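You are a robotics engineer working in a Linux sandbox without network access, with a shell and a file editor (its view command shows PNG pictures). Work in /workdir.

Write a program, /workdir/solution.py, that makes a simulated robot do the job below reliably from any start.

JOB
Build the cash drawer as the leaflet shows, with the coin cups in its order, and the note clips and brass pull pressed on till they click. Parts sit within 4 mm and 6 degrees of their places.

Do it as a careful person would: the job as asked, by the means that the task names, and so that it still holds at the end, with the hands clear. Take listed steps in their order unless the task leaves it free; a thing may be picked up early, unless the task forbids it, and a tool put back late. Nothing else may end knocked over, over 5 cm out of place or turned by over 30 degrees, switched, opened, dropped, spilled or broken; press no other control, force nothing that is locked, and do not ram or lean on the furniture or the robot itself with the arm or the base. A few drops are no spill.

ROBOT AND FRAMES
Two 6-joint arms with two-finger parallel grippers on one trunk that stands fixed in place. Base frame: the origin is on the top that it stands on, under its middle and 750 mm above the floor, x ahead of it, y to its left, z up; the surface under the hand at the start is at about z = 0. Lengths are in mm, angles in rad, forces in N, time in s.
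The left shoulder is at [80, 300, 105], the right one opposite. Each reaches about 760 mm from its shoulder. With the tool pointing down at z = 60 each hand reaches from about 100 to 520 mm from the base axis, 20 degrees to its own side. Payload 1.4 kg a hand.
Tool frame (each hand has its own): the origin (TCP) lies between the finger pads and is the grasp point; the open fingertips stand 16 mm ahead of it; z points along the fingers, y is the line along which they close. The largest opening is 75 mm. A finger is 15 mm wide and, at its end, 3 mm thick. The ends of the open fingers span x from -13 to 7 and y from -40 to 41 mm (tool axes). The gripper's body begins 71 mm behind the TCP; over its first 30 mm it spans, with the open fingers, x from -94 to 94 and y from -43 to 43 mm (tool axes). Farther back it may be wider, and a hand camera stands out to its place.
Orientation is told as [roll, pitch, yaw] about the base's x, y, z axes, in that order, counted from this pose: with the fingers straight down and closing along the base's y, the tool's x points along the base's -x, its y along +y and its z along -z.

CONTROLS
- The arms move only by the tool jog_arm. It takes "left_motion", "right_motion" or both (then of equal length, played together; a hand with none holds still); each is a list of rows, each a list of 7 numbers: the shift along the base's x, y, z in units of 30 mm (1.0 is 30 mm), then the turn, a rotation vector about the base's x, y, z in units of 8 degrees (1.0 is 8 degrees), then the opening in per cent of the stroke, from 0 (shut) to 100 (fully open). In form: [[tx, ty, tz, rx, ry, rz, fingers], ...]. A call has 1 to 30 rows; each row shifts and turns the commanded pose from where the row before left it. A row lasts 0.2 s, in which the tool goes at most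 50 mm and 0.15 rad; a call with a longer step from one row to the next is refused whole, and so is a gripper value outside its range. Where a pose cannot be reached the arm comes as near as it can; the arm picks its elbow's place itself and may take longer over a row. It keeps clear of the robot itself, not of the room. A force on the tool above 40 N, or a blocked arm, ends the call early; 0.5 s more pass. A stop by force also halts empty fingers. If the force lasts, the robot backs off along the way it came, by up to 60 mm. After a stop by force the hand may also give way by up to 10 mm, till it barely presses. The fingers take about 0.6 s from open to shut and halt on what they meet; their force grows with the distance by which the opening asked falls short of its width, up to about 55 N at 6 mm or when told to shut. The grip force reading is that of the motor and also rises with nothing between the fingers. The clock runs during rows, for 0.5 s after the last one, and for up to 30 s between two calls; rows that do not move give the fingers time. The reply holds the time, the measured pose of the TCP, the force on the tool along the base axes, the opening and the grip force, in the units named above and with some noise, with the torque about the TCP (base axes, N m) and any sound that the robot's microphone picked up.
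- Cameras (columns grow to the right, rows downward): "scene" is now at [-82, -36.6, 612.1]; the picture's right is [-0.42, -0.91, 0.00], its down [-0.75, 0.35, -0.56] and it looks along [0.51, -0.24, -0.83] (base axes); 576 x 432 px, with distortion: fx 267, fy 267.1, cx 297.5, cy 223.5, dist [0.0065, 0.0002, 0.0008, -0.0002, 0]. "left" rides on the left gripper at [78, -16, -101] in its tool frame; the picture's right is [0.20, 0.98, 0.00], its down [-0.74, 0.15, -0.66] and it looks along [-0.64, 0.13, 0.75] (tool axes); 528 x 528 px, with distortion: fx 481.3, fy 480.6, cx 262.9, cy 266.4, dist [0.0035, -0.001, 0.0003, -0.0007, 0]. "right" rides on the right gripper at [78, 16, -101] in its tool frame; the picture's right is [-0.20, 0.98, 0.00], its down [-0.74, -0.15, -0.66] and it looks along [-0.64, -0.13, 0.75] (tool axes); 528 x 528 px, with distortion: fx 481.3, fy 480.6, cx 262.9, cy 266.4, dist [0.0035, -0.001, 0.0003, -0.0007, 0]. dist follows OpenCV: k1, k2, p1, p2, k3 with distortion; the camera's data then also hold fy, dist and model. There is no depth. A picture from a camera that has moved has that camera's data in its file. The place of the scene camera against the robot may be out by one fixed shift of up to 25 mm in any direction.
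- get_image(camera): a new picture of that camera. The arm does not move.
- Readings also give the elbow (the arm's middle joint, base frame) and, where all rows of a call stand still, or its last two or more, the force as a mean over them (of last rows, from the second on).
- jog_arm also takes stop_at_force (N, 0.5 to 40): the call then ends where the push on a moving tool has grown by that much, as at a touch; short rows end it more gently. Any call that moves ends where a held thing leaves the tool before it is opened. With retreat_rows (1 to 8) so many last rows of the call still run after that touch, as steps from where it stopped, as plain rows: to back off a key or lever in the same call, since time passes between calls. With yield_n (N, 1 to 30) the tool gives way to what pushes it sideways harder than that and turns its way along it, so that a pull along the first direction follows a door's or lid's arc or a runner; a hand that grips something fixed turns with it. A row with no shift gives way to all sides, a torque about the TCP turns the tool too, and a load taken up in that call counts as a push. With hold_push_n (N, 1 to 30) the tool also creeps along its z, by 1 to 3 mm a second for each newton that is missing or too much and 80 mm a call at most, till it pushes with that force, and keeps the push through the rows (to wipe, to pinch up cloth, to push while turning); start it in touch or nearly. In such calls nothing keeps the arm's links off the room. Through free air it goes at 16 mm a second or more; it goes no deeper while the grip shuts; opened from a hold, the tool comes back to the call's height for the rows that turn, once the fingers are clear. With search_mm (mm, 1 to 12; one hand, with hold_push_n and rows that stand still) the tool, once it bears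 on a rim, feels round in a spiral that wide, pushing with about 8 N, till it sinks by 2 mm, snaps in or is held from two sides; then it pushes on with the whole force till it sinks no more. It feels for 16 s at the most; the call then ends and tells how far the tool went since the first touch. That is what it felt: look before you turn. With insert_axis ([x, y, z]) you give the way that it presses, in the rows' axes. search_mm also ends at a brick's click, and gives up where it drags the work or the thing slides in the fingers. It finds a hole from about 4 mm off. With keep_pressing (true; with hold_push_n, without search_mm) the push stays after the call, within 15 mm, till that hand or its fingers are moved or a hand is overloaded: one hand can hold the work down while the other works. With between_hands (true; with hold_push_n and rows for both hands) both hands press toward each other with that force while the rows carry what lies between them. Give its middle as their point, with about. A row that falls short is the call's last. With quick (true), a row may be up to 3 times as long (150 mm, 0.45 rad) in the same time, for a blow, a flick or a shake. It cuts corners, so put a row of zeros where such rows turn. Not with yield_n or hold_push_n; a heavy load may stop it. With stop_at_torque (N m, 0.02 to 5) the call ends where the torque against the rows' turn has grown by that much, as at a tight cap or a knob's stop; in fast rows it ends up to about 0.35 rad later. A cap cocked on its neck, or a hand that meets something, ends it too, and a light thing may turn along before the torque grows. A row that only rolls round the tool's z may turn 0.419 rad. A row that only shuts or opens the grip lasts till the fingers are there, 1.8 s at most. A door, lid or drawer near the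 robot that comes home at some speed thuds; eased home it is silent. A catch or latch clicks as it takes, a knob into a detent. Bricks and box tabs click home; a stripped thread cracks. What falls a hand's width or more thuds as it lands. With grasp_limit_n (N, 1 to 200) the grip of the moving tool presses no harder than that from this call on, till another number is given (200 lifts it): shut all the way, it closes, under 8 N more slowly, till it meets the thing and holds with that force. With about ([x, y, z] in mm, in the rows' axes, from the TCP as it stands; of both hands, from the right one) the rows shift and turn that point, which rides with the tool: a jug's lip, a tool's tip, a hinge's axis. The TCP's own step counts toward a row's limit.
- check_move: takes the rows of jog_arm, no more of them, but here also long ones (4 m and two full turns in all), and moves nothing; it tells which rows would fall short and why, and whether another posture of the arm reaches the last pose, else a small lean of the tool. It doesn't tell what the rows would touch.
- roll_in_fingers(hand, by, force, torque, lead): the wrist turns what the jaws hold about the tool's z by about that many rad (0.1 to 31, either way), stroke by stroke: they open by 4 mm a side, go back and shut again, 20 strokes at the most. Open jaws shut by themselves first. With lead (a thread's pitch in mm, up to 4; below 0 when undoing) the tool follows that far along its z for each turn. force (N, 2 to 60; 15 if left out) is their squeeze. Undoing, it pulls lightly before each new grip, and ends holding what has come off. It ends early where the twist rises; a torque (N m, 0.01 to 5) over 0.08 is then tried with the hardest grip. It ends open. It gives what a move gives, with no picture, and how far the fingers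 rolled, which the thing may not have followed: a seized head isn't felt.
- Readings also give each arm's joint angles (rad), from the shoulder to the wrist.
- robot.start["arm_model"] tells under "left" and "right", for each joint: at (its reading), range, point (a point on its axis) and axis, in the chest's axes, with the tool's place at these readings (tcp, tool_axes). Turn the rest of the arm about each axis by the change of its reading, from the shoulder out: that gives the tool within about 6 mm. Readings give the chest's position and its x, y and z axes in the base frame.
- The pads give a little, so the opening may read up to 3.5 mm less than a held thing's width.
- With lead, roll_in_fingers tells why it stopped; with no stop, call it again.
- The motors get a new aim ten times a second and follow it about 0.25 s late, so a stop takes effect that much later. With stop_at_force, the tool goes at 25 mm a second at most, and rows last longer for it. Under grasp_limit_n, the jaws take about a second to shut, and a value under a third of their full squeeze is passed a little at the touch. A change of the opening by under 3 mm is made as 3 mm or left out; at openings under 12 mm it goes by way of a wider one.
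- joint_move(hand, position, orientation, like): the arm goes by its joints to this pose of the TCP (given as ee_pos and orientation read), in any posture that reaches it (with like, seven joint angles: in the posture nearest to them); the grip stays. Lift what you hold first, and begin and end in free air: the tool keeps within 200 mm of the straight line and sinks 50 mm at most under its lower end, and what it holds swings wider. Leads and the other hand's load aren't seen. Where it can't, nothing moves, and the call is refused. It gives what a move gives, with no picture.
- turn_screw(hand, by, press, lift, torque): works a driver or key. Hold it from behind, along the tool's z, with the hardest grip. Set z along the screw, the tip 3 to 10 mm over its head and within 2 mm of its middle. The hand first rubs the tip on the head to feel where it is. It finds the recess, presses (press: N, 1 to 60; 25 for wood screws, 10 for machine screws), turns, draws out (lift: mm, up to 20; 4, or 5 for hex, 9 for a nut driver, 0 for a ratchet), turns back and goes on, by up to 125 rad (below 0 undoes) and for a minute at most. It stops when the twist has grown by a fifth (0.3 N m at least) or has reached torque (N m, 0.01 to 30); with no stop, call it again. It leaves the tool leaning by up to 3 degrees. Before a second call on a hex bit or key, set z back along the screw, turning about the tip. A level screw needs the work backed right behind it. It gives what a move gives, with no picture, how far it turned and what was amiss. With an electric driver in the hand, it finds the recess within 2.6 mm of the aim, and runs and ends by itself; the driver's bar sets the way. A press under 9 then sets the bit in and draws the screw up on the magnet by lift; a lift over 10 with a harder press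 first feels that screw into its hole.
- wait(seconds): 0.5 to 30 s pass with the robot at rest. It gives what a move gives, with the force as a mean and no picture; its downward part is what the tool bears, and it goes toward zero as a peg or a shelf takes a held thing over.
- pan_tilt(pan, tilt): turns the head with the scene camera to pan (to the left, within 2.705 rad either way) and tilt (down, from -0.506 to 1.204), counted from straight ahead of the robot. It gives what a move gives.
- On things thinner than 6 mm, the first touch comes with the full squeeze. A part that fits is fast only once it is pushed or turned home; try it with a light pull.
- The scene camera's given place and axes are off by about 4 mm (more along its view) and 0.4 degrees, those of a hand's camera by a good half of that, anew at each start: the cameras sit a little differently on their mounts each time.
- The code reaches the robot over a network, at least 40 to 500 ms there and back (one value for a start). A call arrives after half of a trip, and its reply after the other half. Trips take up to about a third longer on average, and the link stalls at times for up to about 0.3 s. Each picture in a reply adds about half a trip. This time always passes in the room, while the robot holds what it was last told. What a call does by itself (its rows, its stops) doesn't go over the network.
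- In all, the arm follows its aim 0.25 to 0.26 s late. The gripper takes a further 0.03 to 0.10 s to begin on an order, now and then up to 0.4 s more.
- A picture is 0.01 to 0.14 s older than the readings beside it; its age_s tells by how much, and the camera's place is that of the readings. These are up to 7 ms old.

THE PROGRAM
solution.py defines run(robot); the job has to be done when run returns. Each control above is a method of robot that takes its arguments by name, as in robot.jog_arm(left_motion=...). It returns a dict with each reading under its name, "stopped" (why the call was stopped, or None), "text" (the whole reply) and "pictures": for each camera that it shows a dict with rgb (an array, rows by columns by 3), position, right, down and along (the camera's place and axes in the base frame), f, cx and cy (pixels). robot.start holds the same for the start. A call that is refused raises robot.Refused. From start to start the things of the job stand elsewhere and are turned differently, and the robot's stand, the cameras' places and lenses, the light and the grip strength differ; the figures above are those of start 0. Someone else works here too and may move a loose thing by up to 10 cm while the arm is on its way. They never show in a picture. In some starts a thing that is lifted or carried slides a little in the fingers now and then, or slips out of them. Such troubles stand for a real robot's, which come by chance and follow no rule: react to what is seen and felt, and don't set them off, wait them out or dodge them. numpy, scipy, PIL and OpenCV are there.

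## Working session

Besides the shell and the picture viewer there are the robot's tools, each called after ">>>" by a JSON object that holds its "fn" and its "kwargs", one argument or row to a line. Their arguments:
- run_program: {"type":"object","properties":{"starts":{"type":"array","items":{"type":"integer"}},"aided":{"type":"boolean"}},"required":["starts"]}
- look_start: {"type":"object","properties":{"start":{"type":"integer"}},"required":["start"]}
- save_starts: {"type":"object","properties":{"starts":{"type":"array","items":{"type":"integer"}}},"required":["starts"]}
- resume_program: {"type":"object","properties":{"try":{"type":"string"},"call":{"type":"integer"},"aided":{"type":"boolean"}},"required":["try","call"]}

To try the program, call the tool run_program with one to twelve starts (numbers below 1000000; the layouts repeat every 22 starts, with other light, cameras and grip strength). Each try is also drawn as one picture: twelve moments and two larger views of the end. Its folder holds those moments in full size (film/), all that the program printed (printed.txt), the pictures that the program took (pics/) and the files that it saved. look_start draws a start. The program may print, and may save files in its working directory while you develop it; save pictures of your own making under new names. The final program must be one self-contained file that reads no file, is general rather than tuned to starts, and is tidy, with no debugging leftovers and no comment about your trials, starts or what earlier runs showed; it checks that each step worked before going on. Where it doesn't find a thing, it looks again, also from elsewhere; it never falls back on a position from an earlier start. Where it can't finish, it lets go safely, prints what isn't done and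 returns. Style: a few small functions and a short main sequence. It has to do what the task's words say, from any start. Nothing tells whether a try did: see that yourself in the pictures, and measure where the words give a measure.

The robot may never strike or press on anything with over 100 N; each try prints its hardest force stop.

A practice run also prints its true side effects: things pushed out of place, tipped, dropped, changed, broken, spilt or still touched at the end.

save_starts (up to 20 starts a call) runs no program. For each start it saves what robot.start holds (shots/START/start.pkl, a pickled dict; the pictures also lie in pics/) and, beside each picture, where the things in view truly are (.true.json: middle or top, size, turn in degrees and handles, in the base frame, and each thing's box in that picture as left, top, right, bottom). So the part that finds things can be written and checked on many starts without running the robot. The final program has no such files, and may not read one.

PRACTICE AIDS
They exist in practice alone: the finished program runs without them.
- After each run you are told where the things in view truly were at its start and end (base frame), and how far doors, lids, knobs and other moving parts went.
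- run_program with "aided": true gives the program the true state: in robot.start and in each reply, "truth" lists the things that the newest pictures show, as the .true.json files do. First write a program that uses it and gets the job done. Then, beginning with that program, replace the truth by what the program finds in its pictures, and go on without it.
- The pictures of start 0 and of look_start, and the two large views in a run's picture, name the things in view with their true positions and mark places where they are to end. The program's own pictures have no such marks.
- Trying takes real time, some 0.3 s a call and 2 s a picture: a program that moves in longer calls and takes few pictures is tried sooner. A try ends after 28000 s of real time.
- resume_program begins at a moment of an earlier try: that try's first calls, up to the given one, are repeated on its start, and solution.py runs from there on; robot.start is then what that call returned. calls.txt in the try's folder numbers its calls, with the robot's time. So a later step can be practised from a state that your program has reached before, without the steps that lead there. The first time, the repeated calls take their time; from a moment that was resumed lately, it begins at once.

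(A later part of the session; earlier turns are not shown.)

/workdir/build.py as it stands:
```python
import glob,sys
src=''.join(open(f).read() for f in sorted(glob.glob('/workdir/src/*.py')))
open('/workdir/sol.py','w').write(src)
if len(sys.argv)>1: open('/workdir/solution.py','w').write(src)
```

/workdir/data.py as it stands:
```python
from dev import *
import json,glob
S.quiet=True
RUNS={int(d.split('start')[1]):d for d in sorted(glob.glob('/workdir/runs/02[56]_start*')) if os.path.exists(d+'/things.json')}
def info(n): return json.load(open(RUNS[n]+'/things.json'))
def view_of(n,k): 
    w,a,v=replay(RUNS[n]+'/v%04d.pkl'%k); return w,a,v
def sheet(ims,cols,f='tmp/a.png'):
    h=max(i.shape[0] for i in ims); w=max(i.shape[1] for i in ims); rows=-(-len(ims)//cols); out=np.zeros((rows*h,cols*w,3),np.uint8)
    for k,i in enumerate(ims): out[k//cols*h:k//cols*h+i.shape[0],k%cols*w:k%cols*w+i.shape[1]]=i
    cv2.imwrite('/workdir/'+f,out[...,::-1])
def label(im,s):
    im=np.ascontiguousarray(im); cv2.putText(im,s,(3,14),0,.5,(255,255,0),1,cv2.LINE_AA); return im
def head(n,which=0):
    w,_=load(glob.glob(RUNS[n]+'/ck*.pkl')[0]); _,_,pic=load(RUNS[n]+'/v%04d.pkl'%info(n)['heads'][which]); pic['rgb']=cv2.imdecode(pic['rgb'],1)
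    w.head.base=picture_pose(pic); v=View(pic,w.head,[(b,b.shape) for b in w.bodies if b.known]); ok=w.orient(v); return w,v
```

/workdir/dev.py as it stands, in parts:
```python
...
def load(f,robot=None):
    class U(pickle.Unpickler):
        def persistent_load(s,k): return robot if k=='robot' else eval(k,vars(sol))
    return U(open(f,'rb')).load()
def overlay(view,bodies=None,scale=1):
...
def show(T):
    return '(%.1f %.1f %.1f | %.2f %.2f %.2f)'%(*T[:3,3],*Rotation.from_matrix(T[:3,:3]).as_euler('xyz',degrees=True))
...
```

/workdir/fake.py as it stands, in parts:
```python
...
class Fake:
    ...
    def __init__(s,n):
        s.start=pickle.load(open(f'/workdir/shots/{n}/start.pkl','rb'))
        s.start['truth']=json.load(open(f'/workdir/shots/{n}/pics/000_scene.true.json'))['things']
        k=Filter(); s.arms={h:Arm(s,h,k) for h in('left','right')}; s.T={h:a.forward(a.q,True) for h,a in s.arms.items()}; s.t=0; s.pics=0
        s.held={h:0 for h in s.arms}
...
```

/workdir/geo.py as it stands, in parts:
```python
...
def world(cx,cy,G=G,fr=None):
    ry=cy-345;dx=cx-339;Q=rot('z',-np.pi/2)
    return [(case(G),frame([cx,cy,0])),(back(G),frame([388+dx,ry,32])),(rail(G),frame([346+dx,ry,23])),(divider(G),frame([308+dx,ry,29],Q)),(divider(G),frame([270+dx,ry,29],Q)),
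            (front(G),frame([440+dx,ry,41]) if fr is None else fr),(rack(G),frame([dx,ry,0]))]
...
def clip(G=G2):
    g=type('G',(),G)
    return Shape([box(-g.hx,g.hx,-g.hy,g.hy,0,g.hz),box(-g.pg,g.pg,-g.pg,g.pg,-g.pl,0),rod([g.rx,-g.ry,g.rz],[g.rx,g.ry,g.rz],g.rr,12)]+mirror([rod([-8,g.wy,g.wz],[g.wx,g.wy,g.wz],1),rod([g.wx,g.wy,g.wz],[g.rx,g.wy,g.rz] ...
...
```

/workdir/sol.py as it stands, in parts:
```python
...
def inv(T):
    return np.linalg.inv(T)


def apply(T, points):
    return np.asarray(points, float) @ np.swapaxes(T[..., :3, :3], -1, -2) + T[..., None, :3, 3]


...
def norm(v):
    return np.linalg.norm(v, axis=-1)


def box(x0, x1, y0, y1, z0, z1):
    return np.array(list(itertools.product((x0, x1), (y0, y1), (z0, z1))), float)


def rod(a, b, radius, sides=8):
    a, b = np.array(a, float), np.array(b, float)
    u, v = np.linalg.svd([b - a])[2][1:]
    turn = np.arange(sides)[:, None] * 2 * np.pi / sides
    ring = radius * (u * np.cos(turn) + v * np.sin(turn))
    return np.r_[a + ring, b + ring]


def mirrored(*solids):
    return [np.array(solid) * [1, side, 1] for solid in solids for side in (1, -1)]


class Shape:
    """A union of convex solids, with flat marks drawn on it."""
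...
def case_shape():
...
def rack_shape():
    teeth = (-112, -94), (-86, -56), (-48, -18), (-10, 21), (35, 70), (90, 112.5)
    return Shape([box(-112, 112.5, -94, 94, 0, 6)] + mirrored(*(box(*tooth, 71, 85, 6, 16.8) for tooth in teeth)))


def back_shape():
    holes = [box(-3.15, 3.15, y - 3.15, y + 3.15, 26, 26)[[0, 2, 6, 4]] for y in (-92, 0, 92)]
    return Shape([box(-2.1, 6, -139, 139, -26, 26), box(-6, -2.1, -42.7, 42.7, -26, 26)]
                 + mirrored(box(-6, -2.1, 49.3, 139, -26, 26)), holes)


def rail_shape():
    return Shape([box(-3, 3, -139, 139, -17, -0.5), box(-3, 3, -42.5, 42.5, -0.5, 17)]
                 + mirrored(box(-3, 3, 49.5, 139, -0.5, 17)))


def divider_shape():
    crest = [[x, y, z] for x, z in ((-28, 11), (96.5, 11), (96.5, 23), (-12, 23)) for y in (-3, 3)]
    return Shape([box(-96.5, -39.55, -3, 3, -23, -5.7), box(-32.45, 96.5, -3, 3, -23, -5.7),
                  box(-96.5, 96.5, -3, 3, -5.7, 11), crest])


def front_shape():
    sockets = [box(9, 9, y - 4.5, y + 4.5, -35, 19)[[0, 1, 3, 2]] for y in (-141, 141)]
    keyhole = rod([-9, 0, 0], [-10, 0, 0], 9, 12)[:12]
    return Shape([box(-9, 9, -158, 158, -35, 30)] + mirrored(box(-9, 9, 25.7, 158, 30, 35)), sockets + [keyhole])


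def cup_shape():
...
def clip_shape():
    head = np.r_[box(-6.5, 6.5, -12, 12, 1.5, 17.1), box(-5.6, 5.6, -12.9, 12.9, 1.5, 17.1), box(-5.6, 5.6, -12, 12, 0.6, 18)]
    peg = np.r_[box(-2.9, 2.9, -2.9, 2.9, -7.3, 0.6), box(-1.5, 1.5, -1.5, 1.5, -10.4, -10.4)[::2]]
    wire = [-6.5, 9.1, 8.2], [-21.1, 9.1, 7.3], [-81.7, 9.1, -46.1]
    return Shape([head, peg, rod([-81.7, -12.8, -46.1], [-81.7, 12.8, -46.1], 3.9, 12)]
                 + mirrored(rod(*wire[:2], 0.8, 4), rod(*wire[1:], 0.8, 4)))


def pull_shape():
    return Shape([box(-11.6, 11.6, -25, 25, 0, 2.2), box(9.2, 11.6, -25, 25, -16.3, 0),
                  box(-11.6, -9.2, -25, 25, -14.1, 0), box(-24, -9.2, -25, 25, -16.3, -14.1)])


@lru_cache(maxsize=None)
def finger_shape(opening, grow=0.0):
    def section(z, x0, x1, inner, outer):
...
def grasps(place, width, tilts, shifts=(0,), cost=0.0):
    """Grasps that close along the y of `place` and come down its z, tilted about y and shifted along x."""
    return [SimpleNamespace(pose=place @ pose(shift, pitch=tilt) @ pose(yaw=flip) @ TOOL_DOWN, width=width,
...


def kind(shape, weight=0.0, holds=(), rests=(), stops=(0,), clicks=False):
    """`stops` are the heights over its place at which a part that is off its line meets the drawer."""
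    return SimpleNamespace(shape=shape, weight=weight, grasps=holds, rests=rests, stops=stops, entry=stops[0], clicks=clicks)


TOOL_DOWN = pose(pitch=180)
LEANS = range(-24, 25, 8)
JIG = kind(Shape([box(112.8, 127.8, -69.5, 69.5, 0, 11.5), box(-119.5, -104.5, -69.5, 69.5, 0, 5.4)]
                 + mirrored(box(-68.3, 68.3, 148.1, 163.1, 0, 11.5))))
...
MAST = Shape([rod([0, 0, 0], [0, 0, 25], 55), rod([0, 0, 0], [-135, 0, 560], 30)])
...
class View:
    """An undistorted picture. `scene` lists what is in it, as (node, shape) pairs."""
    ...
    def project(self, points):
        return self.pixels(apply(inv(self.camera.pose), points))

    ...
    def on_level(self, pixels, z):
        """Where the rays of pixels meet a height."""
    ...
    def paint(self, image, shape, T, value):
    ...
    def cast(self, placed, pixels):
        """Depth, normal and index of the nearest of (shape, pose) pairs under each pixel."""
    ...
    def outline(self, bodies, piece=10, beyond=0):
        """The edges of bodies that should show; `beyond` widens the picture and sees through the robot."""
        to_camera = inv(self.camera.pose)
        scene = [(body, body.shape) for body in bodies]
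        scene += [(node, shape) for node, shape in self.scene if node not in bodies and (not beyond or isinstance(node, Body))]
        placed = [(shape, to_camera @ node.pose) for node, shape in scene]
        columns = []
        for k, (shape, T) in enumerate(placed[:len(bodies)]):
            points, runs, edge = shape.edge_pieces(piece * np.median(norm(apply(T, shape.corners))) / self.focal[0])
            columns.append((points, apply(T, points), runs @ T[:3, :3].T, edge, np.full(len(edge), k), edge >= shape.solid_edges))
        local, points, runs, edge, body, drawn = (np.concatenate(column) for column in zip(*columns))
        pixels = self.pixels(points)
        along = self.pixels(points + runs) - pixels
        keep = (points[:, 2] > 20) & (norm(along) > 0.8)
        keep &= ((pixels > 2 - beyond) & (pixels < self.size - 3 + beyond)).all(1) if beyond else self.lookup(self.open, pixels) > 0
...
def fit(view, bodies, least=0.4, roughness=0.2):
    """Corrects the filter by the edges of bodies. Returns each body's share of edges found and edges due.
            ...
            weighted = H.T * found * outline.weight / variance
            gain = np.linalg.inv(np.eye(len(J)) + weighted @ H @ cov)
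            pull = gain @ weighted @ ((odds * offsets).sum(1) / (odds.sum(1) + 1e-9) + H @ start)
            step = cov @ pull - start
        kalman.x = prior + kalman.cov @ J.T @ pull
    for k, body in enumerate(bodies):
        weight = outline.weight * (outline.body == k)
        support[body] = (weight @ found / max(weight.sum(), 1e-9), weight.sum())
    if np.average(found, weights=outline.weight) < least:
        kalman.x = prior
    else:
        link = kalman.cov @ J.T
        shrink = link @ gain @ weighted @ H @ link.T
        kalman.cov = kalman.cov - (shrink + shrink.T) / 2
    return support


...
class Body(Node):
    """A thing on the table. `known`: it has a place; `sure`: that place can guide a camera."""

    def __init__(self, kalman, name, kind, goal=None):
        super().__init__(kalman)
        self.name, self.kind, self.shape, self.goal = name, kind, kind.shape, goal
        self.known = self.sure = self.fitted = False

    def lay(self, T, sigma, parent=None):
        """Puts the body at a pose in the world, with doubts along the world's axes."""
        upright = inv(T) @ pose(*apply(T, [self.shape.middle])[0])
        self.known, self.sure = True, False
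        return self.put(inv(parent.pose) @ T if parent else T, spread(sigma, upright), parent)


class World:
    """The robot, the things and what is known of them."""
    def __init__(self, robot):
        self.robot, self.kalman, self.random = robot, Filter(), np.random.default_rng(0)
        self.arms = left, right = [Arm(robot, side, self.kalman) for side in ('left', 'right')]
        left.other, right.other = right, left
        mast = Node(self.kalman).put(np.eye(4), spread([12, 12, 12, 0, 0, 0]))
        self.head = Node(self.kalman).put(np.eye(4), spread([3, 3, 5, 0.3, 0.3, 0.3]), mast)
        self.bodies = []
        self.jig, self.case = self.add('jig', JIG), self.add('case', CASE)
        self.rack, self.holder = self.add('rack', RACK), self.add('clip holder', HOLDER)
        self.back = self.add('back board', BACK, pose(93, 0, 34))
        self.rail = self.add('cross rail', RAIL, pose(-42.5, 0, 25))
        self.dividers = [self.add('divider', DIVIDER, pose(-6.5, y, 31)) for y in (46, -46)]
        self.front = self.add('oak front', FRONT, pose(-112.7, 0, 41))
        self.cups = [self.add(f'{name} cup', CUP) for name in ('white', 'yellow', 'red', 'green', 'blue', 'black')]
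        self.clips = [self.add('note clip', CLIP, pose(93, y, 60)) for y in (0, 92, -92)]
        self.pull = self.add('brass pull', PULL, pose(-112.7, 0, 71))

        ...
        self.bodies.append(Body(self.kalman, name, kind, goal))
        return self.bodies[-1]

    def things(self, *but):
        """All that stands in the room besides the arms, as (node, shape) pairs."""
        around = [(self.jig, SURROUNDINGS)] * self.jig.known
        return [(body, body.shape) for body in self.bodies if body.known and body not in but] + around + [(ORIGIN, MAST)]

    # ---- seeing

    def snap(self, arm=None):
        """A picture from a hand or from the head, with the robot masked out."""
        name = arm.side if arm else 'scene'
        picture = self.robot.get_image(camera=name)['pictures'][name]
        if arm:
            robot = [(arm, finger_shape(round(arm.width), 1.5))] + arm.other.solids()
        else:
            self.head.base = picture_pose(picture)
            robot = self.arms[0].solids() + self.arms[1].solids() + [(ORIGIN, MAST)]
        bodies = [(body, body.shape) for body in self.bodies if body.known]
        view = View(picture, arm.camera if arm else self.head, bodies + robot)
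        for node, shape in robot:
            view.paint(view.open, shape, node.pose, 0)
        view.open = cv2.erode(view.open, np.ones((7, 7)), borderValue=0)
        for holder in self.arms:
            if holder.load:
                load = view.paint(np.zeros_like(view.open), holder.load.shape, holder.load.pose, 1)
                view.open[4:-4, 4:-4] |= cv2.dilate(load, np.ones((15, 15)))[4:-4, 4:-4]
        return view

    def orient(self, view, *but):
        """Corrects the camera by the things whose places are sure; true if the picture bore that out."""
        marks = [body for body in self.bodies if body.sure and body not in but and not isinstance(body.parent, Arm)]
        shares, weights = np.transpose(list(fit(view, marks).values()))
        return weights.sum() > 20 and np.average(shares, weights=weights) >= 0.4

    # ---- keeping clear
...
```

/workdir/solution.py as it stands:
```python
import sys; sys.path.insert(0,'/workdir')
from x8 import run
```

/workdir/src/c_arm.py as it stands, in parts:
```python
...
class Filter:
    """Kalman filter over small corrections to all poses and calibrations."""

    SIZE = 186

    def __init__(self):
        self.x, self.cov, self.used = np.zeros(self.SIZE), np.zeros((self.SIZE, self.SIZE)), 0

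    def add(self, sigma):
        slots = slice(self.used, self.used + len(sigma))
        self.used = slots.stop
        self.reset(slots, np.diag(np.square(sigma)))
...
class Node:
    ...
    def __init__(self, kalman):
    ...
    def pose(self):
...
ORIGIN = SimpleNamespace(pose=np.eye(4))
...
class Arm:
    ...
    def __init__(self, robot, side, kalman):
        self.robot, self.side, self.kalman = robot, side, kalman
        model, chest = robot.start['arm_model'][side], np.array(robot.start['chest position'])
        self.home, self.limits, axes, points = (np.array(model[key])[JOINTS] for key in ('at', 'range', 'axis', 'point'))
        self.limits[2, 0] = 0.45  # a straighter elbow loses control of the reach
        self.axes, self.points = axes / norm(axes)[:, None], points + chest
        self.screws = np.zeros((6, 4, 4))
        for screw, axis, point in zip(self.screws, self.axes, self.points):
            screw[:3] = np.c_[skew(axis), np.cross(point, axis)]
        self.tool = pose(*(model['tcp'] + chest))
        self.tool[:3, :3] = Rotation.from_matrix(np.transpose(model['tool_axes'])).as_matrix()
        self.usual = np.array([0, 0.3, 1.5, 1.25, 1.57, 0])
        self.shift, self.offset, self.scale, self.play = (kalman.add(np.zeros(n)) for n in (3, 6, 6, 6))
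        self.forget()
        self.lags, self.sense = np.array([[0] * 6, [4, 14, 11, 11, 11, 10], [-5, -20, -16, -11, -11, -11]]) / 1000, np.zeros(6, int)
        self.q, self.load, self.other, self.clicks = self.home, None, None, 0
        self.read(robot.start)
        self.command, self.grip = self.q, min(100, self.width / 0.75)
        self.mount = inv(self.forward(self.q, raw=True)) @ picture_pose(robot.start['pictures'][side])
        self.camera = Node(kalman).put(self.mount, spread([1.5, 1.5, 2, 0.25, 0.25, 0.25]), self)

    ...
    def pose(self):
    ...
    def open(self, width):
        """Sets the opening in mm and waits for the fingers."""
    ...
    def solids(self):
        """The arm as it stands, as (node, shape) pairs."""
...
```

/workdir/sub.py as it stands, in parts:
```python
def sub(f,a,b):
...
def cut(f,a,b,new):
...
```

View /workdir/tmp/a.png

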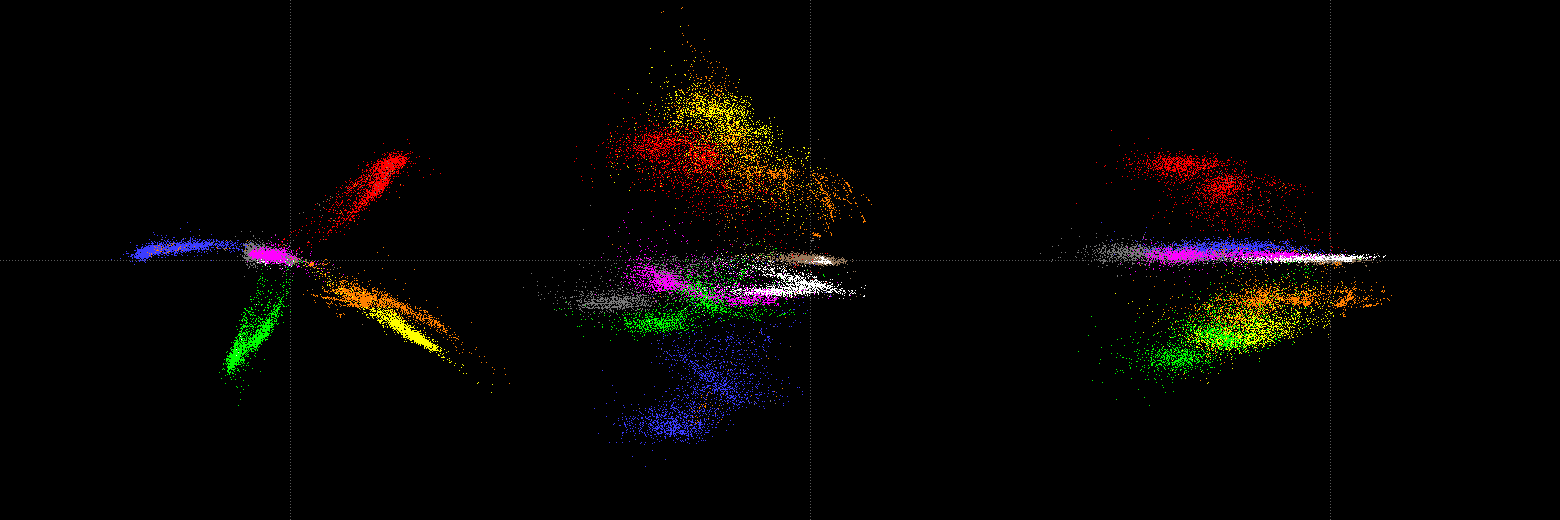

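```bash
cd /workdir && python - <<'E'
from sub import *
f='src/b_parts.py'
cut(f,"def kind(shape",None,'''def kind(shape, weight=0.0, holds=(), rests=(), stops=(0,), painted=None, clicks=False):
    """A sort of thing. `rests` are the ways it can lie, the upright one first; `stops` are the heights over
    its place at which it meets the drawer when off its line; `painted` counts the solids that bear its colour."""
    rests = [pose(z=-apply(rest, shape.corners)[:, 2].min()) @ rest for rest in rests]
    return SimpleNamespace(shape=shape, weight=weight, grasps=holds, rests=rests, stops=stops, entry=stops[0],
                           painted=Shape(shape.solids[:painted]), clicks=clicks)


TOOL_DOWN = pose(pitch=180)
LEANS = range(-24, 25, 8)
UPRIGHT, ON_SIDES, ON_ENDS = [pose()], [pose(roll=90), pose(roll=-90)], [pose(pitch=90), pose(pitch=-90)]
JIG = kind(Shape([box(112.8, 127.8, -69.5, 69.5, 0, 11.5), box(-119.5, -104.5, -69.5, 69.5, 0, 5.4)]
                 + mirrored(box(-68.3, 68.3, 148.1, 163.1, 0, 11.5))))
CASE = kind(case_shape())
RACK = kind(rack_shape())
HOLDER = kind(Shape([box(-7, 7, -70, 70, 0, 51), box(-58, -42, -134.5, -79.5, 0, 30)]))
LEAFLET = kind(leaflet_shape())
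BACK = kind(back_shape(), 1.1, grasps(pose(z=12, yaw=90), 12, LEANS, (-20, 0, 20)), UPRIGHT + ON_ENDS, [52])
RAIL = kind(rail_shape(), 0.35, grasps(pose(z=6, yaw=90), 6, LEANS, (-20, 0, 20)), UPRIGHT + ON_ENDS, [52])
DIVIDER = kind(divider_shape(), 0.3, grasps(pose(-16, z=10), 6, LEANS, (0, 8)), UPRIGHT + ON_SIDES, [52, 16.5])
FRONT = kind(front_shape(), 2.7, grasps(pose(z=16, yaw=90), 18, LEANS, (-15, 0, 15)), UPRIGHT + ON_ENDS, [54])
CUP = kind(cup_shape(), 0.15, grasps(pose(26.5, z=52, yaw=90), 3, LEANS),
           UPRIGHT + ON_SIDES + ON_ENDS + [pose(pitch=204)], [68])
CLIP = kind(clip_shape(), 0.15, grasps(pose(z=19), 25.6, range(-40, 33, 8)),
            [pose(pitch=25.7)] + ON_SIDES + [pose(pitch=219)], [10.4], painted=3, clicks=True)
PULL = kind(pull_shape(), 0.4,
            grasps(pose(z=5, yaw=90), 23.2, range(-40, 41, 8), (-12, 0, 12)) + grasps(pose(-5, z=4), 50, LEANS, cost=2),
            UPRIGHT + ON_ENDS[:1] + [pose(pitch=180), pose(pitch=-53)] + ON_SIDES, [21.3, 16.3], clicks=True)

HAND = Shape([box(-95, 12, -44, 44, -101, -71), rod([-44, 0, -101], [-44, 0, -190], 40), box(68, 104, -34, 34, -128, -92),
              box(-10, 68, -24, 24, -145, -105)])
STAND = Shape([rod([0, 0, 0], [0, 0, 25], 55), rod([0, 0, 0], [-135, 0, 560], 30)] + mirrored(box(22, 98, 196, 404, 0, 3)))
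BENCHES = Shape([box(158, 600, 62, 1200, 70, 101), box(240, 600, 62, 1200, 0, 190),
                 box(100, 155, 420, 1200, 0, 44), box(62, 155, 390, 1200, 0, 18)])
''')
sub(f,"@lru_cache(maxsize=None)\ndef finger_shape",'''def leaflet_shape():
    cells = [box(0, 0, y, y + 102, z, z + 89) for y in (-204, -102, 0, 102) for z in (96, 185)]
    cells += [box(0, 0, y, y + 204, 7, 96) for y in (-204, 0)]
    return Shape([apply(LEAFLET_FACE, box(0, 2, -213.5, 213.5, 0, 304))], [apply(LEAFLET_FACE, c[[0, 1, 3, 2]]) for c in cells])


@lru_cache(maxsize=None)
def finger_shape''')
sub(f,"TOOL_DOWN = pose(pitch=180)\n","TOOL_DOWN = pose(pitch=180)\nLEAFLET_FACE = pose(pitch=32.3)\n")
sub(f,"    return Shape([head, peg, rod(","    return Shape([head, peg, rod(")
f='src/c_arm.py'
sub(f,"SIZE = 186","SIZE = 192")
f='src/d_vision.py'
sub(f,"""        scene += [(node, shape) for node, shape in self.scene if node not in bodies and (not beyond or isinstance(node, Body))]
""","""        scene += [(node, shape) for node, shape in self.scene
                  if node not in bodies and (node.known if isinstance(node, Body) else not beyond)]
""")
f='src/e_world.py'
cut(f,"    def __init__(self, kalman, name, kind, goal=None):","    def lay(",'''    def __init__(self, kalman, name, kind, colour, goal):
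        super().__init__(kalman)
        self.name, self.kind, self.shape, self.colour, self.goal = name, kind, kind.shape, colour, goal
        self.known = self.sure = self.fitted = False

    @property
    def middle(self):
        return apply(self.pose, [self.shape.middle])[0]

''')
cut(f,"        self.bodies = []","    # ---- seeing",'''        self.bodies, self.table_colour = [], None
        self.jig, self.case, self.leaflet = self.add('jig', JIG), self.add('case', CASE), self.add('leaflet', LEAFLET)
        self.rack, self.holder = self.add('rack', RACK), self.add('clip holder', HOLDER)
        self.boards = [self.add('back board', BACK, goal=pose(93, 0, 34)), self.add('cross rail', RAIL, goal=pose(-42.5, 0, 25)),
                       *(self.add('divider', DIVIDER, goal=pose(-6.5, y, 31)) for y in (46, -46)),
                       self.add('oak front', FRONT, goal=pose(-112.7, 0, 41))]
        self.cups = [self.add(f'{name} cup', CUP, name) for name in ('red', 'green', 'blue', 'yellow', 'black', 'white')]
        self.clips = [self.add('note clip', CLIP, 'black', pose(93, y, 60)) for y in (0, 92, -92)]
        self.pull = self.add('brass pull', PULL, 'brass', pose(-112.7, 0, 71))
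        self.parts = self.boards + self.cups + self.clips + [self.pull]

    def add(self, name, kind, colour='wood', goal=None):
        self.bodies.append(Body(self.kalman, name, kind, colour, goal))
        return self.bodies[-1]

    def things(self, *but):
        """All that stands in the room besides the arms, as (node, shape) pairs."""
        around = [(self.jig, BENCHES)] * self.jig.known
        return [(body, body.shape) for body in self.bodies if body.known and body not in but] + around + [(ORIGIN, STAND)]

''')
sub(f,"""            robot = self.arms[0].solids() + self.arms[1].solids() + [(ORIGIN, MAST)]
        bodies = [(body, body.shape) for body in self.bodies if body.known]
        view = View(picture, arm.camera if arm else self.head, bodies + robot)
""","""            robot = self.arms[0].solids() + self.arms[1].solids()
        robot.append((ORIGIN, STAND))
        view = View(picture, arm.camera if arm else self.head, [(body, body.shape) for body in self.bodies] + robot)
""")
sub(f,"""        shares, weights = np.transpose(list(fit(view, marks).values()))
        return weights.sum() > 20 and np.average(shares, weights=weights) >= 0.4
""","""        share, weight = overall(fit(view, marks))
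        return weight > 20 and share >= 0.4
""")
open('src/d_vision.py','a').write('''

def overall(support):
    """The share of edges found and the edges due, over all bodies of a fit."""
    shares, weights = np.transpose(list(support.values()))
    return shares @ weights / max(weights.sum(), 1e-9), weights.sum()
''')
sub('src/d_vision.py',"    if np.average(found, weights=outline.weight) < least:","    if overall(support)[0] < least:")
open('src/f_finding.py','w').write('''

# ---------------------------------------------------------------- finding things

# Brightness, red against blue and purple against green, beside the table's: mean and scatter.
COLOURS = {'table': ([-0.1, 0, 0], [0.3, 0.05, 0.03]), 'wood': ([-0.45, 0.22, -0.02], [0.45, 0.16, 0.06]),
           'white': ([-0.17, -0.2, 0.01], [0.25, 0.06, 0.04]), 'black': ([-1.2, -0.22, 0.04], [0.38, 0.11, 0.05]),
           'red': ([-0.95, 0.65, 0.5], [0.35, 0.2, 0.17]), 'yellow': ([-0.65, 0.88, -0.46], [0.3, 0.2, 0.09]),
           'green': ([-0.9, -0.3, -0.53], [0.35, 0.14, 0.18]), 'blue': ([-0.85, -0.9, 0.07], [0.35, 0.27, 0.07]),
           'brass': ([-0.4, 0.62, -0.27], [0.4, 0.25, 0.07]), 'pale': ([0.15, -0.11, 0], [0.2, 0.04, 0.03])}
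CUP_ROW = 113.5, 70.5, 21.5, -21.5, -70.5, -113.5


def on_table(world, points, margin=0):
    x, y, _ = np.moveaxis(apply(inv(world.jig.pose), points), -1, 0)
    return (x > margin - 400) & (x < np.where(y > 60 - margin, 155, 230) - margin) & (np.abs(y) < 750)


def colour_shares(world, view):
    """For each colour, how likely each pixel is to be of it."""
    if 'shares' not in view.maps:
        bare = view.open.copy()
        for node, shape in world.things():
            view.paint(bare, shape, node.pose, 0)
        pixels = np.argwhere(bare[::4, ::4])[:, ::-1] * 4
        u, v = pixels[on_table(world, view.on_level(pixels, 0), 15)].T
        if len(u) > 600:
            world.table_colour = np.median(view.colour[v, u], 0)
        colour = cv2.GaussianBlur(view.colour, (0, 0), 0.7) - world.table_colour
        odds = np.array([(1 + (((colour - mean) / scatter) ** 2).sum(-1) / 4) ** -4 / np.prod(scatter)
                         for mean, scatter in np.array(list(COLOURS.values()), np.float32)])
        view.maps['shares'] = dict(zip(COLOURS, odds / odds.sum(0)))
    return view.maps['shares']


def likeness(world, view, part):
    """For each pixel, from -1 to 1, how much it looks like the part and not like something known."""
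    others = np.zeros_like(view.open)
    for node, shape in world.things(part):
        if part.colour in ('wood', 'white') or node in world.parts and node.colour != 'wood':
            view.paint(others, shape, node.pose, 1)
    like = 2 * colour_shares(world, view)[part.colour] - 1
    return np.where(cv2.dilate(others, np.ones((5, 5))), np.minimum(like, 0), like) * view.open


def blobs(world, view, like, size):
    """The pixels in the middle of the clearest patches of about a size in mm, on or over the table."""
    size = size * view.focal[0] / norm(view.on_level(view.centre[None], 0)[0] - view.camera.pose[:3, 3])
    patch = cv2.GaussianBlur(np.maximum(like, 0), (0, 0), size / 3) - cv2.GaussianBlur(np.maximum(like, 0), (0, 0), size)
    pixels = np.argwhere((patch > 0.04) & (patch == cv2.dilate(patch, np.ones((int(size) + 3,) * 2))))[:, ::-1]
    pixels = pixels[on_table(world, view.on_level(pixels, 10)) | on_table(world, view.on_level(pixels, 60), 15)]
    return pixels[np.argsort(-patch[pixels[:, 1], pixels[:, 0]])]


def overlap(view, like, part, T, reach):
    """The best score of the part's silhouette, in square mm, and the pose that has it, within a reach in mm of a pose."""
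    middle = apply(T, [part.shape.middle])
    scale = view.focal[0] / norm(middle[0] - view.camera.pose[:3, 3])
    inside = view.paint(np.zeros_like(view.open), part.kind.painted, T, 1)
    u, v, width, height = cv2.boundingRect(inside)
    if not width:
        return -np.inf, T
    slide, rim, step = int(reach * scale) + 1, int(4 * scale) + 2, 1 + (scale > 1.2)
    inside = np.pad(inside[v:v + height, u:u + width], rim)
    around = cv2.dilate(inside, np.ones((2 * rim + 1,) * 2)) - inside
    window = cv2.getRectSubPix(np.pad(like, 1), np.add(inside.shape[::-1], 2 * slide), (u + width / 2 + 0.5, v + height / 2 + 0.5))
    window, inside, around = (image[::step, ::step].astype(np.float32) for image in (window, inside, around))
    scores = cv2.matchTemplate(window, inside, cv2.TM_CCORR) - cv2.matchTemplate(np.maximum(window, 0), around, cv2.TM_CCORR) / 2
    _, best, _, corner = cv2.minMaxLoc(scores)
    moved = view.on_level(view.project(middle) + np.multiply(corner, step) - slide, middle[0, 2])
    return best * (step / scale) ** 2, pose(*(moved - middle)[0]) @ T


def guesses(world, view, part, rests, count):
    """Scores and poses, the best first, in which the part would cover patches of its colour."""
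    like, found = likeness(world, view, part), []
    reach, anchors = part.shape.radius / 3, [part.shape.middle]
    if part.kind is CLIP:
        anchors = [solid.mean(0) for solid in part.kind.painted.solids[::2]]
    for pixel in blobs(world, view, like, np.sort(np.ptp(part.shape.solids[0] if part.kind is CLIP else part.shape.corners, axis=0))[1])[:count]:
        for rest, yaw, anchor in itertools.product(rests, np.arange(0, 360, min(15, 1200 / part.shape.radius)), anchors):
            T = pose(yaw=yaw) @ rest
            point = apply(T, [anchor])
            T = pose(*(view.on_level(pixel[None], point[0, 2]) - point)[0]) @ T
            score, T = overlap(view, like, part, T, reach)
            found.append(overlap(view, like, part, T, reach) if reach > 25 else (score, T))
    return sorted((guess for guess in found if guess[0] > 60), key=lambda guess: -guess[0])


def distinct(part, poses, apart, count):
    """The first few poses that differ from one another by more than a distance."""
    kept = []
    for T in poses:
        if len(kept) < count and all(norm(apply(T - other, part.shape.corners)).mean() > apart for other in kept):
            kept.append(T)
    return kept


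def best_fit(view, body, poses, doubt, riders=()):
    """Lays a body at the one of some poses from which its edges and its riders' fit best; returns share and edges due."""
    kalman, trials = body.kalman, []
    for T in poses:
        saved = kalman.x.copy(), kalman.cov.copy()
        body.lay(T, doubt)
        share, weight = overall(fit(view, [body, *riders], 0))
        trials.append(((share - 0.4) * np.sqrt(weight), share, weight, body.base, kalman.x, kalman.cov))
        kalman.x, kalman.cov = saved
    _, share, weight, body.base, x, cov = max(trials, key=lambda trial: trial[0])
    if share >= 0.5:
        kalman.x, kalman.cov = x, cov
    return share, weight
''')
E
python build.py && cat > t5.py <<'E'
from data import *
def fresh(n,k=None):
    """new-style world with the old run's calibration"""
    old,_=load(glob.glob(RUNS[n]+'/ck*.pkl')[0])
    if k: ow,arm,pic=load(RUNS[n]+'/v%04d.pkl'%k)
    else: ow,arm,pic=load(RUNS[n]+'/v%04d.pkl'%info(n)['heads'][0])
    pic['rgb']=cv2.imdecode(pic['rgb'],1)
    class R:
        start=pickle.load(open(f'/workdir/shots/{n}/start.pkl','rb'))
        def get_image(s,camera): return {'pictures':{camera:pic}}
    w=World(R())
    for a,b in zip(w.arms,ow.arms): a.q,a.width=b.q,b.width
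    if k:
        u=ow.jig.slots.start; w.kalman.x[:u]=ow.kalman.x[:u]; w.kalman.cov[:u,:u]=ow.kalman.cov[:u,:u]
        for nm in 'jig','case','rack','holder': getattr(w,nm).lay(getattr(ow,nm).pose,[.3,.3,.01,0,0,.05]).sure=True
    return w,(w.arms[ow.arms.index(arm)] if arm else None),ow
E
python - <<'E'
import sol,dev
# old pickles name constants that were renamed
E
grep -n "MAST\|SURROUNDINGS" src/*.py dev.py why.py
```

```text
why.py:8:            gaps=[(round(float(s.gap(apply(inv(n.pose),pts)).min()),1),getattr(n,'name','?')+('*' if s is SURROUNDINGS else '')) for n,s in w.things(part)]+[(round(float(pts[:,2].min()),1),'table')]
```

```bash
cd /workdir && cat >> src/f_finding.py <<'E'


def looks_right(world, view, part):
    """Whether the part has its colour where it should show."""
    inside = view.paint(np.zeros_like(view.open), part.kind.painted, part.pose, 1)
    pixels = np.argwhere((inside * view.open)[::3, ::3])[:, ::-1] * 3
    others = [(shape, inv(view.camera.pose) @ node.pose) for node, shape in [(part, part.kind.painted)] + world.things(part)]
    u, v = pixels[view.cast(others, pixels)[2] == 0].T
    return len(u) > 0 and colour_shares(world, view)[part.colour][v, u].mean() > 0.4


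def locate(world, view, part):
    """Searches a close picture for a part that may lie in any way."""
    found = [guesses(world, view, part, [rest], 2) for rest in part.kind.rests]
    least = 0.65 * max([score for options in found for score, _ in options], default=0)
    poses = [T for k, options in enumerate(found)
             for T in distinct(part, [T for score, T in options if score > least], 9, 2 if k else 4)]
    part.known = False
    if poses:
        share, weight = best_fit(view, part, poses, [4, 4, 10, 6, 6, 6])
        part.known = part.sure = share >= 0.55 and weight > 15 and looks_right(world, view, part)
    return part.known
E
python build.py; cat >> t5.py <<'E'
def match(T,part):
    key={CUP:'cup'}
    key='cup' if part.kind is CUP else 'clip' if part.kind is CLIP else 'pull' if part.kind is PULL else 'front'
    t=min([t for t in T if key in t['name']],key=lambda t:norm(part.middle-t['centre']))
    return part.middle-t['centre'],(np.degrees(np.arctan2(part.pose[1,0],part.pose[0,0]))-90-t['yaw']+180)%360-180
def trial(n,k,t,verbose=False):
    w,arm,ow=fresh(n,k); v=w.snap(arm); w.orient(v); T=info(n)['things']; out=[]
    _bf=sol.best_fit; last={}
    def bf(*a,**kw): last['r']=r=_bf(*a,**kw); last['n']=len(a[2]); return r
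    sol.best_fit=bf
    for p in w.cups+[w.pull]+w.clips+w.boards[-1:]*('front' in t['name']):
        t0=time.time(); last.clear(); ok=locate(w,v,p)
        if last:
            d,a=match(T,p); tilt=np.degrees(np.arccos(p.pose[2,2]))
            out.append((p.name,ok,*last['r'],last['n'],d,a,tilt,time.time()-t0))
        if p.kind is CLIP and not ok: break
    sol.best_fit=_bf
    return w,v,out
def line_(o): return '%s %s %.2f/%d n%d d%s a%.0f t%.0f %.1fs'%(o[0][:6],'OK' if o[1] else '--',o[2],o[3],o[4],o[5].round(0).astype(int),o[6],o[7],o[8])
E
cat > t6.py <<'E'
from t5 import *
ims=[]
for n in RUNS:
    for k,t in info(n)['looks']:
        c=t['centre']
        if ('clip' in t['name'] and not(c[2]==34) and n in(1,11,14,18)) or ('pull' in t['name'] and n in(0,13,14,17,18)) or 'front' in t['name']:
            w,v,out=trial(n,k,t); print(n,k,t['name'],' | '.join(map(line_,out)))
            u=v.project(np.array([c],float))[0].astype(int); r=150; u=527-np.clip(u,r,528-r)
            ims.append(label(overlay(v,[b for b in w.parts if b.known] or [w.jig])[u[1]-r:u[1]+r,u[0]-r:u[0]+r],'%d/%d %s'%(n,k,t['name'][-5:])))
sheet(ims,5)
E
time python - < t6.py
```

```text
Traceback (most recent call last):
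  File "<stdin>", line 7, in <module>
  File "/workdir/t5.py", line 30, in trial
    d,a=match(T,p); tilt=np.degrees(np.arccos(p.pose[2,2]))
        ~~~~~^^^^^
  File "/workdir/t5.py", line 18, in match
    key={CUP:'cup'}
        ^^^^^^^^^^^
TypeError: unhashable type: 'types.SimpleNamespace'

real	0m5.268s
user	0m5.121s
sys	0m0.148s
```

View /workdir/tmp/a.png

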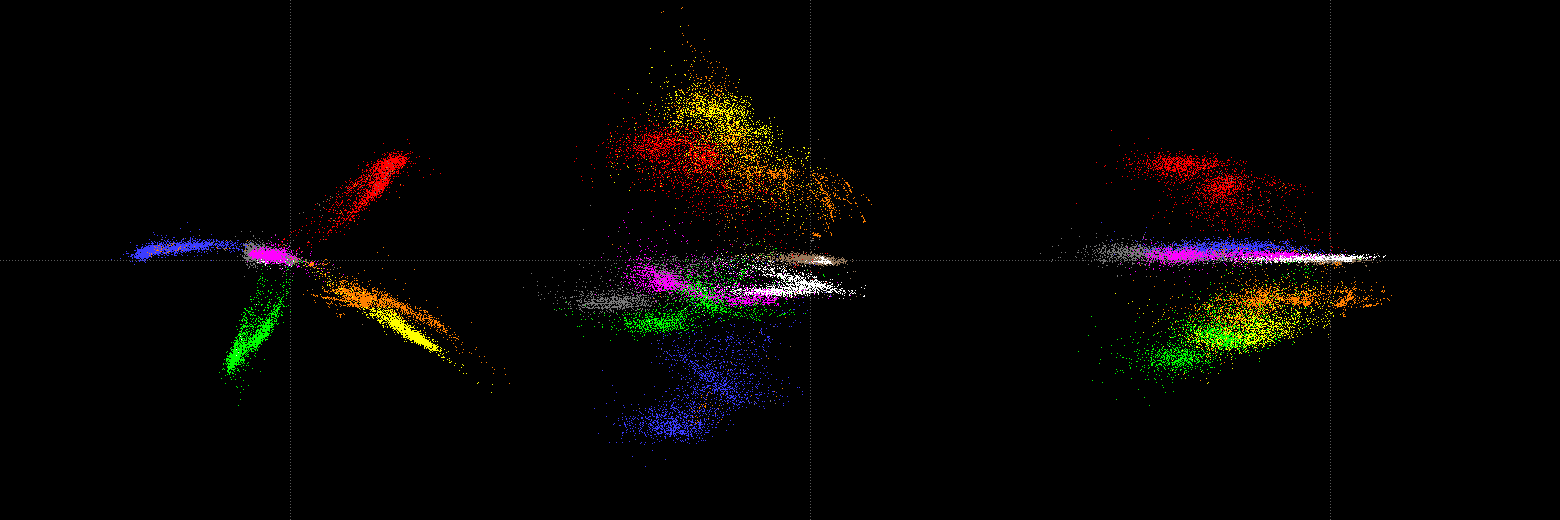

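```bash
cd /workdir && sed -i "/key={CUP/d" t5.py && time python - < t6.py
```

```text
0 38 brass edge pull brass  OK 0.81/33 n9 d[ 1 -1 -1] a-0 t0 1.0s | note c -- 0.51/28 n6 d[110  -7 -25] a174 t26 0.8s
11 48 note clip blue c -- 0.57/8 n2 d[-11 385  -9] a170 t96 1.4s | yellow OK 0.67/45 n14 d[11  6 -3] a-89 t2 2.0s | white  -- 0.49/23 n2 d[22 24 -6] a-109 t90 1.4s | brass  -- 0.63/19 n9 d[-177   -3    7] a75 t55 1.2s | note c OK 0.83/70 n5 d[-1  2 -1] a179 t90 1.3s | note c -- 0.64/5 n6 d[214 275 -40] a-29 t146 1.1s
11 52 note clip white  OK 0.69/55 n11 d[ 3  0 -3] a0 t1 2.0s | note c -- 0.60/23 n9 d[116 104 -31] a-179 t84 1.5s
14 46 note clip red cu OK 0.71/43 n12 d[ 2 -3 -4] a178 t3 1.9s | white  OK 0.74/21 n14 d[ 227 -270   -7] a-152 t20 1.7s | note c OK 0.57/44 n4 d[ 77 -46   0] a73 t94 1.2s
14 48 note clip red cu OK 0.63/45 n10 d[  9   1 -17] a158 t153 1.6s | green  OK 0.67/89 n14 d[ 2  1 -1] a0 t1 1.9s | black  OK 0.70/59 n12 d[ 2 -2 -4] a0 t1 1.9s | white  -- 0.45/25 n2 d[214 -34 -13] a164 t156 1.4s | note c -- 0.61/25 n6 d[-58 -20 -27] a12 t87 1.4s
14 54 brass edge pull green  OK 0.64/121 n8 d[-1 -1  0] a0 t1 1.6s | blue c -- 0.50/26 n4 d[ -7 140   4] a-124 t91 0.8s | black  -- 0.50/7 n1 d[257 349   1] a126 t90 1.1s | brass  OK 0.82/59 n6 d[ 3  0 -2] a-0 t10 1.0s | note c -- 0.72/13 n8 d[242 -53 -24] a140 t142 1.1s
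17 38 brass edge pull brass  OK 0.83/54 n4 d[ 1  0 -1] a-0 t1 0.8s | note c -- 0.00/0 n10 d[ 65  49 -21] a-135 t26 1.1s
18 39 note clip green  -- 0.60/7 n14 d[ 29  -5 -16] a39 t158 1.2s | white  -- 0.57/42 n14 d[-228   11   22] a-61 t97 1.4s | note c -- 0.59/12 n10 d[-263 -291  -13] a141 t23 1.2s
18 43 brass edge pull red cu OK 0.72/110 n13 d[ 2 -1 -3] a2 t5 1.8s | brass  -- 0.85/12 n6 d[17  0 -8] a-175 t55 1.0s
18 49 note clip red cu OK 0.64/25 n10 d[-21  -1  -2] a-169 t97 2.0s | white  -- 0.42/51 n14 d[190 -11  -6] a18 t90 1.5s | brass  OK 0.72/41 n4 d[ 7 -4 -7] a179 t178 0.6s | note c OK 0.79/67 n3 d[ 2  0 -2] a179 t90 1.0s
18 53 note clip brass  OK 0.59/42 n11 d[ 93 276  -5] a-109 t57 0.9s | note c -- 0.53/25 n6 d[109  52 -19] a-179 t87 1.2s
1 34 oak drawer front black  -- 0.43/23 n8 d[-219 -124   -6] a164 t90 1.1s | white  -- 0.51/32 n14 d[-230 -398   23] a33 t91 1.6s | note c -- 0.37/39 n3 d[-370 -334    0] a-11 t90 0.9s
1 42 note clip 
13 42 brass edge pull red cu OK 0.59/59 n9 d[ -1  -1 -18] a125 t93 1.5s | white  -- 0.36/39 n3 d[224 -44 -13] a148 t156 1.3s | brass  OK 0.85/40 n4 d[15  0 -2] a-180 t13 0.6s | note c OK 0.56/20 n5 d[132  19 -29] a-170 t22 1.1s
real	1m36.491s
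user	1m36.215s
sys	0m0.284s
```

```bash
cd /workdir && cat > t7.py <<'E'
from t5 import *
ims=[]
for n,k,nm in eval(os.environ['C']):
    w,arm,ow=fresh(n,k); v=w.snap(arm); w.orient(v); p=[b for b in w.parts if b.name.startswith(nm)][0]
    like=likeness(w,v,p); im=(v.rgb*.6).astype(np.uint8); im[...,1]=np.maximum(im[...,1],np.clip(like*255,0,255))
    for px in blobs(w,v,like,18 if p.kind is CLIP else 40)[:4]: cv2.circle(im,tuple(map(int,px)),4,(255,0,0),-1)
    g=guesses(w,v,p,p.kind.rests,2)
    if g:
        m=v.paint(np.zeros_like(v.open),p.kind.painted,g[0][1],1); cs,_=cv2.findContours(m,0,1); cv2.drawContours(im,cs,-1,(255,0,255),1)
    ims.append(label(cv2.resize(im[::-1,::-1],(400,400),interpolation=cv2.INTER_AREA),'%d/%d %s'%(n,k,[int(s) for s,_ in g[:3]])))
sheet(ims,4)
E
C="[(14,48,'note'),(18,39,'note'),(1,42,'note'),(11,52,'note'),(18,53,'note'),(1,34,'oak'),(18,43,'brass'),(14,46,'white')]" python - < t7.py
```

```text
(no output)
```

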